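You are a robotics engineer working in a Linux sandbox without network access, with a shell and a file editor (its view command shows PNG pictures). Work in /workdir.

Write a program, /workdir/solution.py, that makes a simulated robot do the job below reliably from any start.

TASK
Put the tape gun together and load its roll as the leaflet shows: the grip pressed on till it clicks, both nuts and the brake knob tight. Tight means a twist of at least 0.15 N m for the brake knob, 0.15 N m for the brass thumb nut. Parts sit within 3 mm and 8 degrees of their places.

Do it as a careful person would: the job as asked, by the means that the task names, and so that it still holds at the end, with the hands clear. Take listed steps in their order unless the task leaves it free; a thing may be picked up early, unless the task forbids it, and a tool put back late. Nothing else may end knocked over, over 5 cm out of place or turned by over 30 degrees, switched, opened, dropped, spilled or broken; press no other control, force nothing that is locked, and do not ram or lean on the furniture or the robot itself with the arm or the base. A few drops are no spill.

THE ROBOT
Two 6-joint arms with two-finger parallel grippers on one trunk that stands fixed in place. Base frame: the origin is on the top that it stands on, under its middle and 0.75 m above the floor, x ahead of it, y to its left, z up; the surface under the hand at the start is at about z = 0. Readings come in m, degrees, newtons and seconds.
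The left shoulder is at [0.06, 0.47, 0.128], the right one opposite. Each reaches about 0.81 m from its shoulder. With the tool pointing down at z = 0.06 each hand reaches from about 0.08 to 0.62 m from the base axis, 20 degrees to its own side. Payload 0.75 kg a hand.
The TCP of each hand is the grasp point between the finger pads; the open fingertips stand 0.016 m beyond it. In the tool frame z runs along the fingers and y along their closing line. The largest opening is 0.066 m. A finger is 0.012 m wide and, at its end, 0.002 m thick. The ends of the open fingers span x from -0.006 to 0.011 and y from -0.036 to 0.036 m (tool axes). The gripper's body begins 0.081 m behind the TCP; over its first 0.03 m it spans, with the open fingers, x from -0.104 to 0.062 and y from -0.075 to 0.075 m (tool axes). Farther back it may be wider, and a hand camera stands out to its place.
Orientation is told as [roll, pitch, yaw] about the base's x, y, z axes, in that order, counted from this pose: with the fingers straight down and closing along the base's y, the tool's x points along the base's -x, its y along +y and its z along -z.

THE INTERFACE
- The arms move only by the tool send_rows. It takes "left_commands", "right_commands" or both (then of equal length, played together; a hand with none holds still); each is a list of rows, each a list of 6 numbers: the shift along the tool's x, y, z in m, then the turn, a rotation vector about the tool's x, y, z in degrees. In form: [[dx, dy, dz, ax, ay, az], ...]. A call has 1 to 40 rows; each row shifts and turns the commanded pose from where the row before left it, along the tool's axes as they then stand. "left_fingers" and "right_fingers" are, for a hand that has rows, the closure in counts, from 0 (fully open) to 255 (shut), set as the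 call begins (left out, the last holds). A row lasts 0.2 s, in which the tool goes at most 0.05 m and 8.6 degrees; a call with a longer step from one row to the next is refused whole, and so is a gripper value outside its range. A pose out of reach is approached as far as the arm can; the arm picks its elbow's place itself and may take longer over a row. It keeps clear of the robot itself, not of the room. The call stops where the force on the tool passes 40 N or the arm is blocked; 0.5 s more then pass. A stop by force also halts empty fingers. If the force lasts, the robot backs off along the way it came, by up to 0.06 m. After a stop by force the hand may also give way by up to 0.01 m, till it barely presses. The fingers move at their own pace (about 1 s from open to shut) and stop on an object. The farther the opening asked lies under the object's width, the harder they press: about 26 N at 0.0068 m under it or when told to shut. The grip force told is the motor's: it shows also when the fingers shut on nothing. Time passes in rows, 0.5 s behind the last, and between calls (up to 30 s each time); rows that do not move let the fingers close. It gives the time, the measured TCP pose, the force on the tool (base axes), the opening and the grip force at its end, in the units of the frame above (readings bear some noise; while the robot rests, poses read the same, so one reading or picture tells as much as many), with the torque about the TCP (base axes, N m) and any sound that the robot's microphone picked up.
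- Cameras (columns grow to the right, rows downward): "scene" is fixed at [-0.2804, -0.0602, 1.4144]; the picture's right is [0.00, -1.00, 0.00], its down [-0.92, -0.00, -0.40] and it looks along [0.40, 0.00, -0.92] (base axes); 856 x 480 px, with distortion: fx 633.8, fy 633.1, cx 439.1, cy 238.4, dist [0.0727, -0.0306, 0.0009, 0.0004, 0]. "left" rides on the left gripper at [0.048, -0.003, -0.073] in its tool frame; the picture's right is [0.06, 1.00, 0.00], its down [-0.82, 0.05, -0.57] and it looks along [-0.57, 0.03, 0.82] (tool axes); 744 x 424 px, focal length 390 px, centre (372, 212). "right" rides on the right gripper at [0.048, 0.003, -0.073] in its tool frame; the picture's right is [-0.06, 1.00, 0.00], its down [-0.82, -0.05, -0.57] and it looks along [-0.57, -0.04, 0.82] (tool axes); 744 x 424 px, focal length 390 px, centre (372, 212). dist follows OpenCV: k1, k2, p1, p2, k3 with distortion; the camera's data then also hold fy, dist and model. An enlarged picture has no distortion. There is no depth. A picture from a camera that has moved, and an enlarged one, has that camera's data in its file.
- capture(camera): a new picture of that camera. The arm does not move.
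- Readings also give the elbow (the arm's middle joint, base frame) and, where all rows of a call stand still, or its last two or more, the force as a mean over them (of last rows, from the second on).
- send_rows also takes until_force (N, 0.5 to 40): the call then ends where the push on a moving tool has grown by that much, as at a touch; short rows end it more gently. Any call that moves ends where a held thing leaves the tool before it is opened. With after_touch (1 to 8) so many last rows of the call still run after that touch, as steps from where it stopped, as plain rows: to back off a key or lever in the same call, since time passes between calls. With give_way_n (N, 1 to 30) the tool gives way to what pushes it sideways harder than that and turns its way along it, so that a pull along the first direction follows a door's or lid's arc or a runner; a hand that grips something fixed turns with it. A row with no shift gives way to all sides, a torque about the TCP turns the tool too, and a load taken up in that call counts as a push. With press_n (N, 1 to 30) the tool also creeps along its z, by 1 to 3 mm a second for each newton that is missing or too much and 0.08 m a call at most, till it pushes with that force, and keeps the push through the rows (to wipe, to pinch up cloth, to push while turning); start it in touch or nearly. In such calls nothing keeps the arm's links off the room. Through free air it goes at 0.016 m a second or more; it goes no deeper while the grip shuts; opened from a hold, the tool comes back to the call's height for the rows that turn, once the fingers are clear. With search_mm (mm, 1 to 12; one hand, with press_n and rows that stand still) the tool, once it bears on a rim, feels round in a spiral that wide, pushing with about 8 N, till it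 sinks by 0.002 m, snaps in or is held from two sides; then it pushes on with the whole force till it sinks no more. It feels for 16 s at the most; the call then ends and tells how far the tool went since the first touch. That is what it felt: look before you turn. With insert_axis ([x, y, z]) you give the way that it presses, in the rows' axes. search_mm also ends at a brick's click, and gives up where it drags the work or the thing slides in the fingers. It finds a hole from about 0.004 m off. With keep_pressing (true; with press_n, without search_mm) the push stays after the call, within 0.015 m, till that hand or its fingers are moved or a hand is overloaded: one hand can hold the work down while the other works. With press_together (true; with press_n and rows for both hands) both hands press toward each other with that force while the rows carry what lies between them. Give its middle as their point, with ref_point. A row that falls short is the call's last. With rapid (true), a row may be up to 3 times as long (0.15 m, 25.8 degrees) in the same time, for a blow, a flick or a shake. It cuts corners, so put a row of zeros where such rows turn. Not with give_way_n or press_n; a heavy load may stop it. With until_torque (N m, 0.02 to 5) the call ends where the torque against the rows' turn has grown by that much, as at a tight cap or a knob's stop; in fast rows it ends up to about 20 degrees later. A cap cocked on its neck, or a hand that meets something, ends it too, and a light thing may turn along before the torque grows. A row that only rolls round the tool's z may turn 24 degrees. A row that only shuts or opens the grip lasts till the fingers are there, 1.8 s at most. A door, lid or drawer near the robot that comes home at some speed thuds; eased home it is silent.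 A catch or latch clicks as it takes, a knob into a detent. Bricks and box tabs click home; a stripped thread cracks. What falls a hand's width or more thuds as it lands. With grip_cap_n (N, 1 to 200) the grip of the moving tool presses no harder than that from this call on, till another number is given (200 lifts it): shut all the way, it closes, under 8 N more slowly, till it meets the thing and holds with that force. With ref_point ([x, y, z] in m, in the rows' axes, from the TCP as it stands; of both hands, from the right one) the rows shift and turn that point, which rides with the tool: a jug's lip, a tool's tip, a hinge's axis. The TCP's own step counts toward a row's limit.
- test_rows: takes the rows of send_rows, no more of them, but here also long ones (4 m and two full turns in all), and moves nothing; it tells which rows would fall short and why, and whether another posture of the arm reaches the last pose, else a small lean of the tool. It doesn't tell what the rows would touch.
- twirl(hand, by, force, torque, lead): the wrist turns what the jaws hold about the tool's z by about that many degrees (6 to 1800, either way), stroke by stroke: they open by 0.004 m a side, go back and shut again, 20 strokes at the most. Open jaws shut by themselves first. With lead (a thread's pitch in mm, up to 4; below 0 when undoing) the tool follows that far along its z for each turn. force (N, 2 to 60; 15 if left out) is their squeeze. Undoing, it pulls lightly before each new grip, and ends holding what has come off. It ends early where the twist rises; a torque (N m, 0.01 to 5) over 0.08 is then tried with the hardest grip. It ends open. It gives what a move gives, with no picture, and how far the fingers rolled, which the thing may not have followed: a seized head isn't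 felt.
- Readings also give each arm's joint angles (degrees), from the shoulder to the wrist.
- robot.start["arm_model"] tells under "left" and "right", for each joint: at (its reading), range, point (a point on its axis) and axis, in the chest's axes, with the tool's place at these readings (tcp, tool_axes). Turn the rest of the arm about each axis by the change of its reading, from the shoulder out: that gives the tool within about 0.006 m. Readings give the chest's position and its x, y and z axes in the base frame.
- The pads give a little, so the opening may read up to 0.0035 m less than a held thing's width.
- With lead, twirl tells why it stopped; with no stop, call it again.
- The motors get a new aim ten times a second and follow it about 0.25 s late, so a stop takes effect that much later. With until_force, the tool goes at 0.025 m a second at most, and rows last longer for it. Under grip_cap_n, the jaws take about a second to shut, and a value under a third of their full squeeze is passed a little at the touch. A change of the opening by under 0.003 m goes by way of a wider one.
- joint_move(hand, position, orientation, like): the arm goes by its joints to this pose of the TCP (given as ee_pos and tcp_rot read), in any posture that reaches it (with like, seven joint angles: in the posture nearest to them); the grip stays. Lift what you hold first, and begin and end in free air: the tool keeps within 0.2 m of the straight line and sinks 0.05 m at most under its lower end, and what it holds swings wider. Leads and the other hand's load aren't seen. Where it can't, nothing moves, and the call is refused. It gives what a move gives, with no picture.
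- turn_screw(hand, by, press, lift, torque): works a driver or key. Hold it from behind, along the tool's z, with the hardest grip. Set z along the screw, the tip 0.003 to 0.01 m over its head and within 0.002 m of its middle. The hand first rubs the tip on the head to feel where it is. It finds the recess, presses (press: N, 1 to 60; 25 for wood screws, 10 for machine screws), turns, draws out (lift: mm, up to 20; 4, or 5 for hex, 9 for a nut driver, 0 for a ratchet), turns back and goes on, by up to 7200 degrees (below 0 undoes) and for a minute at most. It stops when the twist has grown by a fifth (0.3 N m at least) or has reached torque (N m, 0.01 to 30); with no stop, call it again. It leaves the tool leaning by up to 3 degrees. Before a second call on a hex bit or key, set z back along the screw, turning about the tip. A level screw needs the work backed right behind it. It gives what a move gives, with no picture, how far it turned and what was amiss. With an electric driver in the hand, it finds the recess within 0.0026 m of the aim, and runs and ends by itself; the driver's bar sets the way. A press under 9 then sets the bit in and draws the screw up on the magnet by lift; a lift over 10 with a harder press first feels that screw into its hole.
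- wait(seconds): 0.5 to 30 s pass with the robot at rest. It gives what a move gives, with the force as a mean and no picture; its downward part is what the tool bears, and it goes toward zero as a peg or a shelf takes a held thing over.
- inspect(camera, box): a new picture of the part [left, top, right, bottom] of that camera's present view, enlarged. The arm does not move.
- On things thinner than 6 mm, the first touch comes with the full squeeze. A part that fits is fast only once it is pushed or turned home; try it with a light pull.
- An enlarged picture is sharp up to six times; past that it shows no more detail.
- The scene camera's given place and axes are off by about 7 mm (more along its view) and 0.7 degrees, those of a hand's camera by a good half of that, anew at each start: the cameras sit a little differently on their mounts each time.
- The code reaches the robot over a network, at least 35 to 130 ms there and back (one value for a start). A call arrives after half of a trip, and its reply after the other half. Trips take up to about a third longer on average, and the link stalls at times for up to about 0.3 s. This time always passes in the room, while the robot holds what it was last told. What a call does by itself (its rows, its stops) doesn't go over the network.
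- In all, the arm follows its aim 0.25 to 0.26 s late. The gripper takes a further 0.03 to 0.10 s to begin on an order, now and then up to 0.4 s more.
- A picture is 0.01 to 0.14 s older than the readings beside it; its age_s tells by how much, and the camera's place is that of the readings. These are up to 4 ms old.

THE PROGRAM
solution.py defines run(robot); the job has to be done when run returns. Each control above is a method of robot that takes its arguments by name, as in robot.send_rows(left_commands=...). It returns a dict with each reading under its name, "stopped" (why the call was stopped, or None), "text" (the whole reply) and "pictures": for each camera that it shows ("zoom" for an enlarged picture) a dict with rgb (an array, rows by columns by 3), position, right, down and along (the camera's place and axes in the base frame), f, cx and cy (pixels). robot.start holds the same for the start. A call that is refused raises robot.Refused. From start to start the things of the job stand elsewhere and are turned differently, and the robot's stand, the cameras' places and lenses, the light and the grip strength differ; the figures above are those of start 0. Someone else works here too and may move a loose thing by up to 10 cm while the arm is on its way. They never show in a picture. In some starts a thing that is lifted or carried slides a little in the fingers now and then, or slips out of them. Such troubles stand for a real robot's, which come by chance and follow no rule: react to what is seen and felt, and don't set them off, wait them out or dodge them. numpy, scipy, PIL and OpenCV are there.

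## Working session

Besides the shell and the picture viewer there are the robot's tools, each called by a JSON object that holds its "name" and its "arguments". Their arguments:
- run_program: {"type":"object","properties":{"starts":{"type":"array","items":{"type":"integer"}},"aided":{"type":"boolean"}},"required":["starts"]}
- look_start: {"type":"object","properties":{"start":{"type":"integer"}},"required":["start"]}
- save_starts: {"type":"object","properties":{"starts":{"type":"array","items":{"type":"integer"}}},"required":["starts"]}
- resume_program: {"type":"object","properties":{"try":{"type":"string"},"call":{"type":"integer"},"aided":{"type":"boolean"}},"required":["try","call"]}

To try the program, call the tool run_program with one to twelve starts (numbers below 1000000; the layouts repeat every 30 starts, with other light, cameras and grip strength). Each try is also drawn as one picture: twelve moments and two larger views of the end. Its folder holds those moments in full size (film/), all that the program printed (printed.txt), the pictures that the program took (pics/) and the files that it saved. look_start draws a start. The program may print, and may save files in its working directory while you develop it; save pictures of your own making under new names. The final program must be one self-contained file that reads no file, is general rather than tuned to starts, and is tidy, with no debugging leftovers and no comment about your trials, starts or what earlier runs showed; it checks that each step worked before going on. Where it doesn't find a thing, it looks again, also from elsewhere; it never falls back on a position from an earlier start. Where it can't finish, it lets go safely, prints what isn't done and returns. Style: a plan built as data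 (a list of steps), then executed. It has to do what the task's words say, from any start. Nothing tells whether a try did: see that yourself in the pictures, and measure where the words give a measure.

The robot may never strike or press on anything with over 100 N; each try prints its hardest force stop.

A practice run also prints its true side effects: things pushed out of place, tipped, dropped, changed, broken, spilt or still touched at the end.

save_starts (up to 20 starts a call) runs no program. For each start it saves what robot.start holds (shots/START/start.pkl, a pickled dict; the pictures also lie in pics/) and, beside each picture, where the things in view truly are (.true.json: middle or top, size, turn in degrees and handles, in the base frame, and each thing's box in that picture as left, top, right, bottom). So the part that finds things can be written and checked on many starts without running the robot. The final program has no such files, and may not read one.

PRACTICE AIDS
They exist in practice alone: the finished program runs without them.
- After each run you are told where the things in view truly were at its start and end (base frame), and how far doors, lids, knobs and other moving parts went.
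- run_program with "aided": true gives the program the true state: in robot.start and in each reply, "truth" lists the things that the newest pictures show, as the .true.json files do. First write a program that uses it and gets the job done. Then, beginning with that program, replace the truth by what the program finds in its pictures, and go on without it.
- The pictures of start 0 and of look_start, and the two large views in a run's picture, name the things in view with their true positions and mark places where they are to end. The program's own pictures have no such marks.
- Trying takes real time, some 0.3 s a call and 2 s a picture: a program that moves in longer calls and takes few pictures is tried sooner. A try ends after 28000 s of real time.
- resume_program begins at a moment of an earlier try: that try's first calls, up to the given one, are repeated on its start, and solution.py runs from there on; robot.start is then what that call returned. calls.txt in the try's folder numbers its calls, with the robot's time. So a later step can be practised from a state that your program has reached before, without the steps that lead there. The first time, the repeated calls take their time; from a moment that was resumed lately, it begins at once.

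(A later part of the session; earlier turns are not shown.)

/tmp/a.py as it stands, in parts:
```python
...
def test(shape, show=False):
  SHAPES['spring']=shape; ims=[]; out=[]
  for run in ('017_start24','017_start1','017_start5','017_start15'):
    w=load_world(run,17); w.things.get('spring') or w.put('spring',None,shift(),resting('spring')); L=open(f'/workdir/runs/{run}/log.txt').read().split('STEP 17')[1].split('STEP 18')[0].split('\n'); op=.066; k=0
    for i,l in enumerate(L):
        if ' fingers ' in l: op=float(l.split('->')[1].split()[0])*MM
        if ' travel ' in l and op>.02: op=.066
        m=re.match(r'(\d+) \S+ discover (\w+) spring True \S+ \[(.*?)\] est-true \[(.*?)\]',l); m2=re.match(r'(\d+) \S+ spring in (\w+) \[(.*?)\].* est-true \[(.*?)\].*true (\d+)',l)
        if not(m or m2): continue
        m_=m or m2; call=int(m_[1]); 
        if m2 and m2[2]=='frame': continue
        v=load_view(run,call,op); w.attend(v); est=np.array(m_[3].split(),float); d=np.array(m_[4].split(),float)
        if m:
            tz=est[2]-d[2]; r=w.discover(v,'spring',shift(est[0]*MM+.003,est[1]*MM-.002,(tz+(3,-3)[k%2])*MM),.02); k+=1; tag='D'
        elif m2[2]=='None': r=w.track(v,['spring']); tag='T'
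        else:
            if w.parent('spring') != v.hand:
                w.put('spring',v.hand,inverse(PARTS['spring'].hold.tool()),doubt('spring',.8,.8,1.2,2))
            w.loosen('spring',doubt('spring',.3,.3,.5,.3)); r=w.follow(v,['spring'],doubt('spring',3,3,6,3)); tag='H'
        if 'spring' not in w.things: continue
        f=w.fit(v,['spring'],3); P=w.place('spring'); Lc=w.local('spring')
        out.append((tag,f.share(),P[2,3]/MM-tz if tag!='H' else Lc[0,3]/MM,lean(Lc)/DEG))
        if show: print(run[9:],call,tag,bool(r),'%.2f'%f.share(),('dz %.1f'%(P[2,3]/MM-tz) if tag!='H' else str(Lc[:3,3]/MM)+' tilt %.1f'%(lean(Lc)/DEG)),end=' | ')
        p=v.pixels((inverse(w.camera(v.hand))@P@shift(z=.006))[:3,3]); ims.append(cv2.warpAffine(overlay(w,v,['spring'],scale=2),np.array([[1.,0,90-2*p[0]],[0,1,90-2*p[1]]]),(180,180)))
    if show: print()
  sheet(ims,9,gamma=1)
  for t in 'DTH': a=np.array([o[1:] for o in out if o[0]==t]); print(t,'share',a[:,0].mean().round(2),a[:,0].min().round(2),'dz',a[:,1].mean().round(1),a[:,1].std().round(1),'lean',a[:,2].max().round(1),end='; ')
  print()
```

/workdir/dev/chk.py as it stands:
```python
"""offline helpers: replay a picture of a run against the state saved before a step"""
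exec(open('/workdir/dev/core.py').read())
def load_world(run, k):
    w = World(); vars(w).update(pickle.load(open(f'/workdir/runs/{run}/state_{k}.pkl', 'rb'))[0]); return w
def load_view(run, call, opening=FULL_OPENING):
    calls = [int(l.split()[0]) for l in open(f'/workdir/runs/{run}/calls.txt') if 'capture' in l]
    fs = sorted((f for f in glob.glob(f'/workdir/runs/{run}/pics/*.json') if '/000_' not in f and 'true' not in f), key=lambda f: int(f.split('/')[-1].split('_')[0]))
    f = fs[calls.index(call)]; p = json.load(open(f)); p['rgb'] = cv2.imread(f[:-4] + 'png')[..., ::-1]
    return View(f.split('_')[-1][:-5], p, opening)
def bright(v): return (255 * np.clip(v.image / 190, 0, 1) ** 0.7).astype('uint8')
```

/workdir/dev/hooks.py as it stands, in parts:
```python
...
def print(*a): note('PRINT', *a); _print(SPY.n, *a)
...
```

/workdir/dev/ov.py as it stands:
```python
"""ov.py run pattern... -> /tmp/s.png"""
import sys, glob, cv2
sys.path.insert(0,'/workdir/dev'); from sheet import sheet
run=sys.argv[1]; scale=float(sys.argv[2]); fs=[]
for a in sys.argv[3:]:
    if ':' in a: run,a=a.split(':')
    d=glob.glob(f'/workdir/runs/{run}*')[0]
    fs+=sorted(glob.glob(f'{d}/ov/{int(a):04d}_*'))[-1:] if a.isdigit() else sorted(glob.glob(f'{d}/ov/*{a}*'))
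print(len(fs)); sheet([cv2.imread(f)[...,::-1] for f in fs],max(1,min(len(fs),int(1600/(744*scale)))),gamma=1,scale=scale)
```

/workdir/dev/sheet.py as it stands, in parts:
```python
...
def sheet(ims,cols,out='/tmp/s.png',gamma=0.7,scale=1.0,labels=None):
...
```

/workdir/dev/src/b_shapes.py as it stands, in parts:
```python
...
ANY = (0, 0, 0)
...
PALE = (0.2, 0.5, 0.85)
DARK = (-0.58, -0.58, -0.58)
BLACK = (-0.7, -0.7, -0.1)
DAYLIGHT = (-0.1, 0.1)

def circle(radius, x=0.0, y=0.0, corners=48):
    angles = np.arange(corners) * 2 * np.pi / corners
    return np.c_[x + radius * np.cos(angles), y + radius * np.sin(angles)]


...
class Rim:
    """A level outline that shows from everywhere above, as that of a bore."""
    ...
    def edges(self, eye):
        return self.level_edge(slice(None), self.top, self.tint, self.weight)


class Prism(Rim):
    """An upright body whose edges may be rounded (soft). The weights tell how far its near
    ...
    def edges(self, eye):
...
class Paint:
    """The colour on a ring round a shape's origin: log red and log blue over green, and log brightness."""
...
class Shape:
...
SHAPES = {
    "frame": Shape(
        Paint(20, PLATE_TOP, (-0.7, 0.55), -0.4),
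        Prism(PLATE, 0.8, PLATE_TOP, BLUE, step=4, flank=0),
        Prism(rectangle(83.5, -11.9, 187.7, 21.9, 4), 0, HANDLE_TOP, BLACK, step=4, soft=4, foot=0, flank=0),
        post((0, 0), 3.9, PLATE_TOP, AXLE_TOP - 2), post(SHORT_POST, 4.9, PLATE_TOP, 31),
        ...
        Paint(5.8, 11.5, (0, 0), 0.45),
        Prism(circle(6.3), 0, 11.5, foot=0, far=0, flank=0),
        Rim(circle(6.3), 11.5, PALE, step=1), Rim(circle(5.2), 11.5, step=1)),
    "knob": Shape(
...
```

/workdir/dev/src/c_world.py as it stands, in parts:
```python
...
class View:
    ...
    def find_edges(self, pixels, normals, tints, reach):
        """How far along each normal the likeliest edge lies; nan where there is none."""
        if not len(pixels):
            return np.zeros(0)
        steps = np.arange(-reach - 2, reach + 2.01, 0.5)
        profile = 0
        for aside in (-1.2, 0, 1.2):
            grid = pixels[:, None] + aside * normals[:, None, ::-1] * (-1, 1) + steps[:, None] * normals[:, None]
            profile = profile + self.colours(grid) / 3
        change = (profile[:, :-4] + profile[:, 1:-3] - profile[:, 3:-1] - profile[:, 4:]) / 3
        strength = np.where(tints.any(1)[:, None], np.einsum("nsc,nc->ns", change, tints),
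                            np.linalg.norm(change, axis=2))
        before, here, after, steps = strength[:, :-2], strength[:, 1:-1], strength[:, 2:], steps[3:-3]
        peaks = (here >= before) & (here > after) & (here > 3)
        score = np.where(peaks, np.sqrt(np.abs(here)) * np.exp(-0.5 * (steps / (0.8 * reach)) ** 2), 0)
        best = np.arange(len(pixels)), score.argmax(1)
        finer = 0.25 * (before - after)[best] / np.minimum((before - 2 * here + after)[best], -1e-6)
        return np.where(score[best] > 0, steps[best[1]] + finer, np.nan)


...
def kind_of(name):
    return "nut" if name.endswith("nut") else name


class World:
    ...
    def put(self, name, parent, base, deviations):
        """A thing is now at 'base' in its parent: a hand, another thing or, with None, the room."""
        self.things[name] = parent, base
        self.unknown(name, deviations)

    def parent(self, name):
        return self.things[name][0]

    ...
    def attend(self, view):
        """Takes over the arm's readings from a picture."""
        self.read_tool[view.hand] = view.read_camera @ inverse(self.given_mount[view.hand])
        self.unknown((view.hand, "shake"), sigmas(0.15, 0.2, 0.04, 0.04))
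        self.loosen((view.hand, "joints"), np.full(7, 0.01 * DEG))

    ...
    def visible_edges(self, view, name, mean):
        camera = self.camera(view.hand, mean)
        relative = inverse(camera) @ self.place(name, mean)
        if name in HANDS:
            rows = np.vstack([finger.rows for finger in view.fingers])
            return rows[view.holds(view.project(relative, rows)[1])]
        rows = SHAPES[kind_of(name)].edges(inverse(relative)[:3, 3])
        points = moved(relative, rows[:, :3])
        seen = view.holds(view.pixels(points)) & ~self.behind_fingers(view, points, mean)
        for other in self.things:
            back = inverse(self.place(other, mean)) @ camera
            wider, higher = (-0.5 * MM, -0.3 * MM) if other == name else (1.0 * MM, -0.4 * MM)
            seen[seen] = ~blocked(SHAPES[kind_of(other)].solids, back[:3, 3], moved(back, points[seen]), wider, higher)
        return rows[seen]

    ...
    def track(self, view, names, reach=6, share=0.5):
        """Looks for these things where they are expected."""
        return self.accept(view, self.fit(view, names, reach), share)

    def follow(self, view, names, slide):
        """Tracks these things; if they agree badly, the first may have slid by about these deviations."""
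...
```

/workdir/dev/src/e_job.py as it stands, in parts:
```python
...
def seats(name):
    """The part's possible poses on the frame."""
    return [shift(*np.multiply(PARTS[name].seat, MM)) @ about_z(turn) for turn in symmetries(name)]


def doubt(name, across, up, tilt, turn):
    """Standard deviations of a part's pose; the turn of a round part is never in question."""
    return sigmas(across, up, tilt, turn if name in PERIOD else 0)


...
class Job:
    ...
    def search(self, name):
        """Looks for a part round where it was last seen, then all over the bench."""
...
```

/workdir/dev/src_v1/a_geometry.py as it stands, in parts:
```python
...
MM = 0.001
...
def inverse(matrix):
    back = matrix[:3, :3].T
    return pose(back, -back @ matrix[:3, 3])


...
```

```bash
cd /workdir; for s in 24 1 5 15; do grep -A6 "LOWERED spring" runs/017_start$s/log.txt | grep -E "LOWERED|track" | cut -c1-150;  grep -B2 "STEP 18" runs/017_start$s/log.txt | grep spring| cut -c1-150; done; cat > /tmp/b.py <<'E'
exec(open('/workdir/dev/chk.py').read())
import re
ims=[]
for run,calls in (('017_start24',(962,964)),('017_start1',(873,875)),('017_start5',(840,842)),('017_start15',(827,829))):
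    L=open(f'/workdir/runs/{run}/log.txt').read().split('LOWERED spring')[1]; c=int(re.search(r'(\d+) \S+ track',L)[1])
    for call in (*calls,c):
        b=bright(load_view(run,call)); ims.append(cv2.resize(b[40:240,272:472],None,fx=1.3,fy=1.3,interpolation=cv2.INTER_CUBIC))
sheet(ims,6,gamma=1.3)
E
python3 /tmp/b.py
```

```text
981 1513s LOWERED spring height 10.5
986 1518s track left fits 2 ~frame 0.86/6, grip 0.89/32, roll 1.00/43, disc 0.97/49, spring 0.61/28
986 1518s spring in frame [0.2 0.1 70.1] tiltxy [0.1 0.1] yaw -90.0 est-true [3.1 1.8 -0.9] tilt est 0.2 true 0 yaw -82.0
895 1408s LOWERED spring height -0.3
900 1413s track left fits 2 ~frame 1.00/12, grip 1.00/32, roll 1.00/40, disc 1.00/54, spring 0.52/23
900 1413s spring in frame [-0.5 -0. 69.2] tiltxy [-0.2 0.1] yaw 75.0 est-true [-0.5 4.9 -1.9] tilt est 0.2 true 0 yaw -83.0
861 1334s LOWERED spring height 8.4
867 1342s track left fits 2 ~frame 1.00/7, grip 0.91/29, spring 0.70/31, roll 0.98/41, disc 0.97/50
844 1297s LOWERED spring height -1.3
849 1303s track left fits 2 ~frame 0.84/11, grip 1.00/26, roll 0.95/40, disc 1.00/53, spring 0.55/22
849 1303s spring in frame [-1.4 -0.4 70.2] tiltxy [-0.7 -0.3] yaw 75.0 est-true [7.6 1.6 -0.8] tilt est 0.8 true 0 yaw -91.0
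```

View /tmp/s.png

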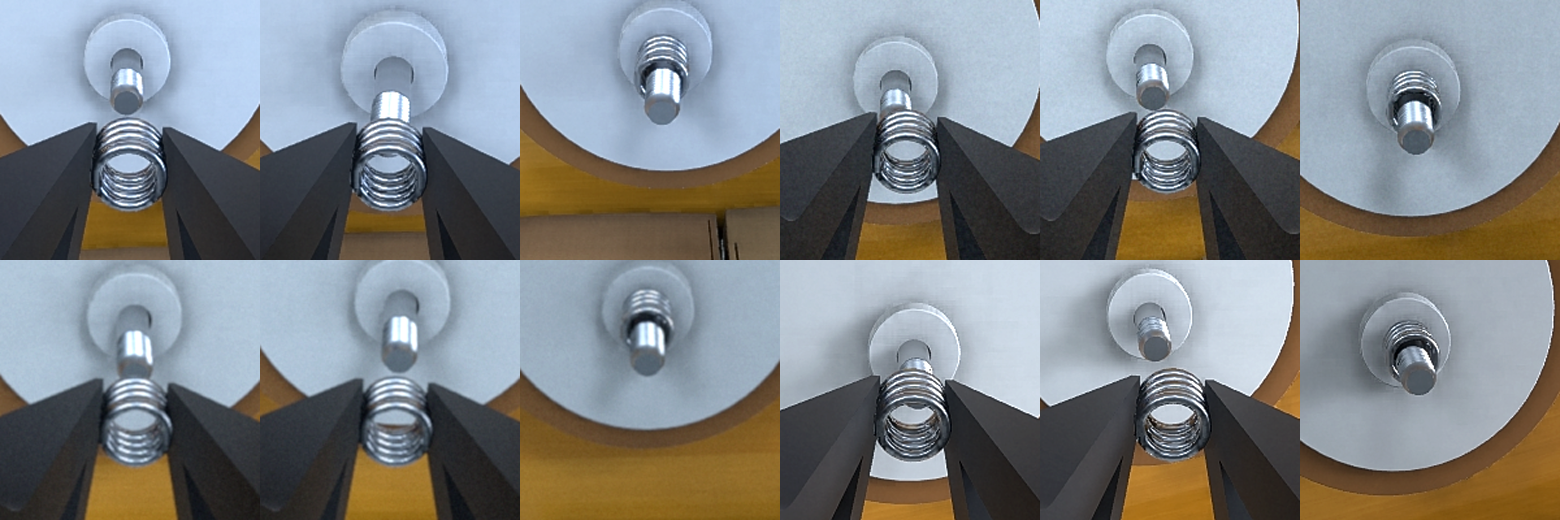

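```bash
cd /workdir; python3 - <<'E'
s=open('dev/src/c_world.py').read()
s=s.replace('''        strength = np.where(tints.any(1)[:, None], np.einsum("nsc,nc->ns", change, tints),
                            np.linalg.norm(change, axis=2))
''','''        leeway = np.clip(0.97 - np.linalg.norm(tints, axis=1, keepdims=True), 0, 1)
        strength = np.einsum("nsc,nc->ns", change, tints) + leeway * np.linalg.norm(change, axis=2)
''')
open('dev/src/c_world.py','w').write(s)
s=open('/tmp/a.py').read()
s=s.replace("            if m2 and m2[2]=='frame': continue\n","").replace("        if m2 and m2[2]=='frame': continue\n","")
s=s.replace("        elif m2[2]=='None'","        elif m2[2]=='frame':\n            w=load_world(run,18); w.attend(v); w.put('spring','frame',seats('spring')[0],doubt('spring',.6,2,1,3)); r=w.track(v,['frame','grip','roll','disc','spring'],8); tag='M'\n        elif m2[2]=='None'")
s=s.replace("Lc[0,3]/MM,","Lc[0,3]/MM,").replace("P[2,3]/MM-tz if tag!='H'","Lc[2,3]/MM if tag=='M' else P[2,3]/MM-tz if tag!='H'").replace("'DTH'","'DTHM'")
s=s.replace("r=w.follow(v,['spring'],doubt('spring',3,3,6,3))","r=w.track(v,['spring'],8,.7)")
open('/tmp/a.py','w').write(s)
E
cat > /tmp/c.py <<'E'
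exec(open('/tmp/a.py').read())
P=Paint(5.8, 11.5, (0, 0), 0.45)
for k in (.7,.64,.6,.55):
  for r in (6.5,):
    tint=(-k,0,k); print(k,r); test(Shape(P, Prism(circle(r), .2, 11.8, tint, step=1, soft=1.1, flank=0.5), Rim(circle(4.7), 11.6, ANY, step=1, weight=.5)))
E
python3 /tmp/c.py
```

```text
0.7 6.5
D share 0.91 0.77 dz 1.3 1.6 lean 0.2; T share 0.87 0.75 dz 1.5 1.1 lean 0.5; H share 0.59 0.29 dz 2.9 0.6 lean 0.7; M share 0.05 0.01 dz 70.8 0.0 lean 0.0; 
0.64 6.5
D share 0.89 0.77 dz -0.2 3.3 lean 0.3; T share 0.82 0.6 dz -0.5 3.9 lean 0.6; H share 0.73 0.31 dz 2.7 0.9 lean 1.2; M share 0.42 0.36 dz 70.8 0.0 lean 0.0; 
0.6 6.5
D share 0.87 0.77 dz -1.4 4.1 lean 0.3; T share 0.8 0.61 dz -1.8 4.8 lean 0.6; H share 0.75 0.42 dz 2.2 0.6 lean 1.4; M share 0.53 0.51 dz 70.9 0.2 lean 0.4; 
0.55 6.5
D share 0.86 0.73 dz -2.3 4.3 lean 0.3; T share 0.79 0.57 dz -3.1 5.2 lean 0.6; H share 0.77 0.43 dz 2.3 0.6 lean 2.1; M share 0.66 0.57 dz 70.9 0.2 lean 0.5; 
```

```bash
cd /workdir; cat > /tmp/c.py <<'E'
exec(open('/tmp/a.py').read().replace("        if m:\n","        SHAPES['spring']=B if m or m2[2]=='None' else shape\n        if m:\n"))
P=Paint(5.8, 11.5, (0, 0), 0.45)
B=Shape(P, Prism(circle(6.6), .2, 11.8, (-.7,0,.7), step=1, soft=1.1, flank=0.5), Rim(circle(4.7), 11.6, ANY, step=1, weight=.5))
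for tint in (ANY,DARK,(-.4,-.3,-.2)):
  for r in (6.6,6.9):
    for rim in (0,1):
      print(tint,r,rim); test(Shape(P, Prism(circle(r), .1, 11.9, tint, step=1, soft=1.1, flank=0.5), *[Rim(circle(4.7), 11.7, ANY, step=1, weight=.5)]*rim))
E
python3 /tmp/c.py | sed 's/.*; H/H/'
```

```text
(0, 0, 0) 6.6 0
H share 0.78 0.48 dz 2.1 0.6 lean 1.8; M share 0.87 0.83 dz 69.9 0.7 lean 0.3; 
(0, 0, 0) 6.6 1
H share 0.76 0.6 dz 2.2 0.6 lean 2.7; M share 0.81 0.76 dz 69.9 0.5 lean 0.4; 
(0, 0, 0) 6.9 0
H share 0.78 0.44 dz 2.1 0.7 lean 1.6; M share 0.78 0.72 dz 70.5 0.5 lean 0.1; 
(0, 0, 0) 6.9 1
H share 0.78 0.61 dz 2.3 0.7 lean 1.7; M share 0.77 0.72 dz 70.5 0.5 lean 0.1; 
(-0.58, -0.58, -0.58) 6.6 0
H share 0.71 0.48 dz 2.6 0.4 lean 1.5; M share 0.75 0.69 dz 70.8 1.1 lean 0.5; 
(-0.58, -0.58, -0.58) 6.6 1
H share 0.77 0.57 dz 2.5 0.4 lean 2.9; M share 0.74 0.67 dz 70.3 1.2 lean 0.4; 
(-0.58, -0.58, -0.58) 6.9 0
H share 0.64 0.32 dz 2.7 0.6 lean 0.9; M share 0.76 0.55 dz 69.9 0.7 lean 0.1; 
(-0.58, -0.58, -0.58) 6.9 1
H share 0.69 0.44 dz 3.0 0.2 lean 1.4; M share 0.74 0.55 dz 69.9 0.7 lean 0.2; 
(-0.4, -0.3, -0.2) 6.6 0
H share 0.74 0.48 dz 2.5 0.5 lean 1.8; M share 0.72 0.64 dz 71.2 0.6 lean 0.3; 
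(-0.4, -0.3, -0.2) 6.6 1
H share 0.76 0.57 dz 2.5 0.4 lean 2.9; M share 0.74 0.64 dz 70.3 1.2 lean 0.4; 
(-0.4, -0.3, -0.2) 6.9 0
H share 0.64 0.37 dz 2.7 0.6 lean 0.9; M share 0.75 0.53 dz 69.9 0.7 lean 0.1; 
(-0.4, -0.3, -0.2) 6.9 1
H share 0.69 0.44 dz 3.0 0.3 lean 1.4; M share 0.74 0.55 dz 69.9 0.7 lean 0.2; 
```

```bash
cd /workdir; python3 - <<'E'
s=open('dev/src/c_world.py').read()
s=s.replace('''        leeway = np.clip(0.97 - np.linalg.norm(tints, axis=1, keepdims=True), 0, 1)
        strength = np.einsum("nsc,nc->ns", change, tints) + leeway * np.linalg.norm(change, axis=2)
''','''        strength = np.where(tints.any(1)[:, None], np.einsum("nsc,nc->ns", change, tints),
                            np.linalg.norm(change, axis=2))
''')
s=s.replace('''        rows = SHAPES[kind_of(name)].edges(inverse(relative)[:3, 3])
''','''        rows = SHAPES[kind_of(name)].edges(inverse(relative)[:3, 3])
        if self.parent(name):
            rows[(rows[:, 6:9] == STEEL).all(1), 6:9] = ANY
''')
open('dev/src/c_world.py','w').write(s)
s=open('dev/src/b_shapes.py').read()
s=s.replace('''        Prism(circle(6.3), 0, 11.5, foot=0, far=0, flank=0),
        Rim(circle(6.3), 11.5, PALE, step=1), Rim(circle(5.2), 11.5, step=1)),''','''        Prism(circle(6.6), 0.2, 11.8, STEEL, step=1, soft=1.1, flank=0.5),
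        Rim(circle(4.7), 11.6, ANY, step=1, weight=0.5)),''')
s=s.replace("DAYLIGHT =","STEEL = (-0.7, 0, 0.7)     # against the bench only\nDAYLIGHT =")
open('dev/src/b_shapes.py','w').write(s)
E
cat > dev/stat.py <<'E'
"""stat.py run: in-hand tracking per part"""
import re,sys,glob
rows={}
for d in sorted(glob.glob(f'/workdir/runs/{sys.argv[1]}*')):
    L=open(d+'/log.txt').read().split('\n')
    for a,l in zip(L,L[1:]):
        m=re.match(r'(\d+) \S+ (.*?) in (left|right) \[(.*?)\] tiltxy \[(.*?)\].*tilt est (\S+) true (\d+)',l); t=re.search(r'fits (\d+) (~?)[a-z ]+ (\S+)/',a)
        if m and t: v=list(map(float,m[4].split())); rows.setdefault(m[2],{}).setdefault(d.split('start')[1],[]).append(f"{t[2]}{t[3][1:] if t[3][0]=='0' else '1'} {v[0]:.1f},{v[2]:.1f} {float(m[6]):.0f}/{m[7]}")
for n,r in rows.items():
    print(n)
    for s,x in r.items(): print('   ',s,' | '.join(x[:7]))
E
python3 dev/stat.py 017
```

```text
grip
    1 .84 1.8,19.6 0/1 | .95 1.4,23.6 1/1 | .90 1.1,23.7 0/2 | .93 1.2,23.7 1/2 | .86 1.0,23.8 0/1
    15 .97 3.0,19.0 0/1 | .92 2.8,19.0 1/1 | .89 2.8,18.9 1/1
    24 .83 1.9,20.5 1/2 | .69 1.4,22.7 4/1 | .80 0.6,21.0 4/3 | .70 1.3,23.0 4/1 | .82 0.7,21.0 4/3 | .70 1.5,23.4 5/2 | .82 0.8,21.1 5/4
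    5 .81 3.5,19.1 1/1 | .71 3.5,18.9 1/1 | .88 3.7,18.9 1/1
guide roller
    1 .86 2.5,48.0 2/2 | .95 2.7,47.8 1/1 | .93 2.8,47.7 0/1
    15 .89 2.8,47.6 1/1 | .99 3.1,47.3 1/1 | .99 3.2,47.2 0/1
    24 .94 3.6,48.5 2/2 | .98 3.7,48.7 1/1 | 1 3.8,48.7 1/1
    5 .97 2.6,47.6 1/1 | .95 2.6,47.8 1/1 | .99 2.7,47.8 0/1
press roller
    1 .74 2.5,48.1 2/2 | .79 2.5,48.0 1/1 | .79 2.6,48.0 2/2
    15 .74 4.6,47.5 1/1 | .79 4.6,47.6 1/0 | .82 4.6,47.5 0/0
    24 .80 2.4,47.6 1/1 | .82 2.6,48.5 3/2 | .77 2.5,48.5 2/2 | .80 2.5,48.5 0/0
    5 .81 3.0,48.5 2/2 | .80 3.0,48.5 1/1 | .78 3.0,48.5 0/0
wiper
    1 .88 2.7,47.2 1/1 | .95 3.5,47.9 2/2 | .95 3.5,47.9 2/3 | .96 3.5,47.9 0/0
    15 .84 2.6,48.8 2/2 | .95 3.3,46.6 2/2 | .95 3.3,46.6 2/2 | .92 3.3,46.6 0/0
    24 .91 3.3,47.2 1/1 | .95 2.7,48.1 2/2 | .93 2.7,48.0 2/2 | .92 2.7,48.0 0/0
    5 .93 3.0,48.2 2/2 | .91 3.2,47.4 1/1 | .95 3.3,47.5 2/3 | .94 3.3,47.4 0/0
side bar
    1 .97 3.1,16.5 0/0 | 1 3.1,16.2 1/1 | .97 3.2,16.1 0/0
    15 1 3.4,16.7 1/1 | .94 3.5,16.3 1/0 | .92 3.5,16.2 0/0
    24 .98 3.9,16.7 1/1 | .99 2.6,16.0 2/2 | .91 2.6,16.0 2/2 | .96 2.5,16.1 0/0
    5 1 3.4,15.7 1/1 | .92 3.4,15.7 1/1 | .94 3.4,15.7 0/0
first nut
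    1 .75 0.4,19.1 4/1 | .83 0.3,19.1 1/2 | .93 0.1,19.3 2/2
    15 .81 -0.1,18.2 2/1 | .90 -0.0,18.2 1/1 | .85 -0.1,18.2 0/0
    24 .85 -0.0,18.8 1/2 | .91 0.0,18.7 1/2 | .89 0.0,18.7 0/1
    5 .83 -0.8,19.7 0/0 | .91 -0.9,19.7 1/1 | .93 -0.9,19.7 1/0
second nut
    1 .75 0.7,18.7 2/1 | .83 -0.4,19.0 0/0 | .84 -0.3,18.8 2/2 | .90 -0.3,18.8 0/0 | .92 -0.3,18.8 2/2 | .89 -0.3,18.8 0/0
    15 .81 0.6,19.2 2/1 | .81 0.6,19.2 0/0 | .87 0.6,19.2 0/1
    24 .85 -0.6,20.2 3/2 | .89 -0.2,19.0 2/2 | .83 -0.2,19.0 3/3 | .85 -0.2,19.0 1/0
    5 .83 0.1,19.1 2/1 | .76 0.4,18.5 2/2 | .84 0.6,18.4 2/2 | .83 0.6,18.4 0/0 | .78 0.5,18.4 2/3 | .86 0.6,18.4 1/1
washer
    1 .89 2.3,15.4 2/2 | .98 2.5,14.9 1/1 | 1 2.5,14.7 0/0
    15 .92 3.7,15.5 1/1 | .91 3.7,15.3 1/1 | .91 3.7,15.2 0/0
    24 .90 2.7,15.4 2/1 | .85 2.7,15.5 1/1 | .86 2.7,15.5 0/0
    5 .89 2.4,16.5 2/2 | .89 -3.2,17.6 1/1 | .89 -3.2,17.5 0/1
hub
    1 .90 5.0,59.2 2/1 | .82 5.1,59.1 1/1 | .77 5.2,59.2 0/0
    15 .93 3.1,59.9 2/2 | .75 3.2,59.8 1/1 | .75 3.2,59.8 0/0
    24 .88 3.4,59.5 2/2 | .71 3.5,59.7 1/1 | .72 3.5,59.8 1/0
    5 .91 2.4,58.7 1/1 | .78 2.6,58.5 1/1 | .77 2.6,58.5 0/0
roll
    1 .99 2.7,48.4 2/1 | .99 2.8,48.5 1/1 | .99 2.8,48.5 0/0
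    15 .91 2.9,48.8 1/1 | .96 3.1,49.0 1/1 | .96 3.2,49.1 1/0
    24 .98 2.5,49.3 2/2 | 1 2.6,49.3 1/1 | 1 2.7,49.3 0/0
    5 .85 3.5,50.9 1/1 | .95 3.7,50.9 1/1 | .96 3.7,50.9 0/0
disc
    1 1 3.8,20.1 1/1 | 1 3.8,20.0 1/1 | .99 3.8,20.0 0/0
    15 .99 4.2,20.7 0/1 | 1 4.4,20.5 1/1 | .99 4.4,20.5 0/0
    24 .97 4.5,19.9 1/1 | .97 4.5,19.8 1/1 | .93 4.5,19.8 0/0
    5 .96 4.0,19.5 1/1 | .96 4.4,19.5 0/1 | .98 4.4,19.5 0/0
spring
    1 .80 3.5,20.2 11/2 | .63 2.1,19.3 3/3 | .62 3.7,17.2 4/2 | .62 3.3,18.1 3/4
    15 .68 4.1,17.7 2/2 | .61 2.5,19.5 3/2 | .73 2.2,19.4 5/2 | .76 2.5,19.2 3/5
    24 .65 3.9,19.2 2/1 | .59 3.4,17.6 4/2 | .77 3.5,18.9 11/1 | .65 3.8,18.5 2/10
    5 .76 4.0,22.2 12/2 | .76 3.8,20.5 11/2 | .70 3.8,20.4 3/8 | .74 3.7,20.6 0/10
knob
    1 .89 -0.4,19.8 3/2 | .87 0.6,18.2 2/1 | .91 0.6,18.6 2/2 | .88 0.5,18.6 1/1
    15 .90 -0.2,19.4 2/2 | .90 0.2,18.3 2/2 | .87 0.2,18.3 2/2 | .90 0.3,18.3 0/1
    24 .89 0.2,20.1 2/2 | .88 0.3,18.1 1/1 | .86 0.3,18.0 1/1 | .86 0.3,18.0 0/1
    5 .89 -0.5,18.5 1/1 | .89 -0.6,19.9 2/2 | .83 -0.6,19.9 3/2 | .85 -0.6,19.9 0/1
```

```bash
cd /workdir; grep -h "grip in right" runs/017_start1/log.txt | cut -c1-130; grep -h "grip in right" runs/017_start24/log.txt | cut -c1-130; python3 dev/ov.py 017_start24 0.7 47 49 52 017_start1:$(grep -h "grip in right" runs/017_start1/log.txt | sed -n 1p | cut -d' ' -f1) $(grep -h "grip in right" runs/017_start1/log.txt | sed -n 2,3p | cut -d' ' -f1)
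```

```text
56 135s grip in right [1.8 -0.1 19.6] tiltxy [-0.7 -0.] yaw 0.2 est-true [0.9 0.4 -1.6] tilt est 0.5 true 1 yaw -90.0
58 139s grip in right [1.4 -0.2 23.6] tiltxy [-1.5 0.3] yaw 0.3 est-true [-0.6 2.6 0.3] tilt est 0.8 true 1 yaw -87.0
61 142s grip in right [1.1 -0.2 23.7] tiltxy [-1.5 0.2] yaw 0.3 est-true [0.1 1.2 1.2] tilt est 0.4 true 2 yaw -86.0
78 169s grip in right [1.2 -0.2 23.7] tiltxy [-2.2 0.2] yaw 0.3 est-true [0.1 2.4 0.7] tilt est 0.7 true 2 yaw -86.0
81 172s grip in right [1. -0.2 23.8] tiltxy [-2.1 0.2] yaw 0.3 est-true [-0.1 1.2 0.6] tilt est 0.2 true 1 yaw -86.0
47 99s grip in right [1.9 -0.1 20.5] tiltxy [-0.7 -0.2] yaw 0.0 est-true [2.8 -0.5 1.2] tilt est 1.4 true 2 yaw -91.0
49 104s grip in right [1.4 -0.5 22.7] tiltxy [2.3 -0.7] yaw -0.8 est-true [2.7 -0.7 -2.] tilt est 3.7 true 1 yaw -100.0
52 108s grip in right [0.6 -0.1 21.] tiltxy [-1.1 -0.3] yaw 0.2 est-true [3. -0.6 1.1] tilt est 3.8 true 3 yaw -101.0
68 134s grip in right [1.3 -0.6 23.] tiltxy [2.1 -0.7] yaw -0.8 est-true [3. -0.6 -1.8] tilt est 3.7 true 1 yaw -100.0
71 138s grip in right [0.7 -0.1 21.] tiltxy [-1.7 -0.2] yaw 0.2 est-true [3.2 -0.6 2.] tilt est 4.3 true 3 yaw -101.0
89 167s grip in right [1.5 -0.7 23.4] tiltxy [2.6 -0.5] yaw -0.9 est-true [2.9 -1.1 -2.2] tilt est 5.1 true 2 yaw -100.0
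92 170s grip in right [0.8 -0.2 21.1] tiltxy [-1.8 0.1] yaw 0.2 est-true [3.3 -0.6 2.1] tilt est 4.7 true 4 yaw -101.0
3
```

View /tmp/s.png

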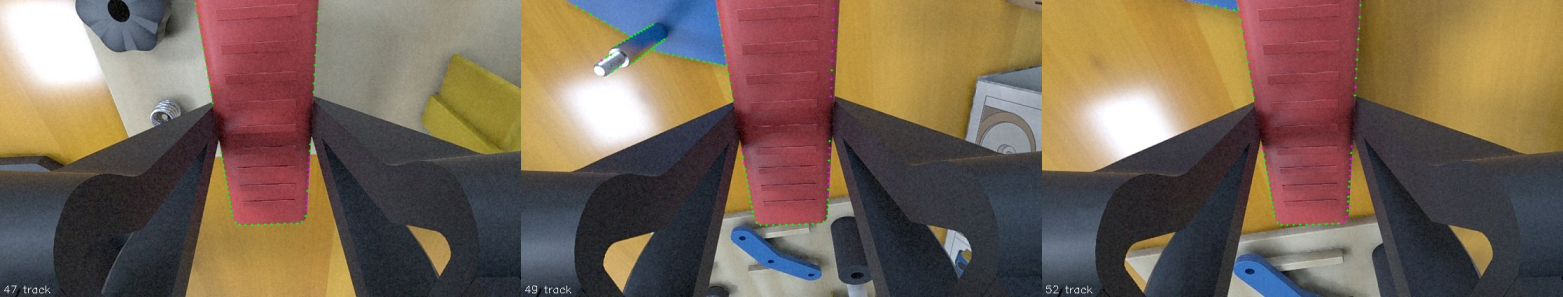

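```bash
cd /workdir; cat > /tmp/b.py <<'E'
exec(open('/workdir/dev/chk.py').read())
ims=[]
for run,call,loc in (('017_start24',49,(1.4,-.5,22.7)),('017_start5',None,0)):
    if not call: continue
    v=load_view(run,call,.0331); o=cv2.imread(sorted(glob.glob(f'/workdir/runs/{run}/ov/{call:04d}_*'))[-1])[...,::-1]
    for im in (bright(v),o): ims.append(cv2.resize(im[0:330,260:480],None,fx=3,fy=3,interpolation=cv2.INTER_CUBIC))
sheet(ims,2,gamma=1)
E
python3 /tmp/b.py
```

```text
(no output)
```

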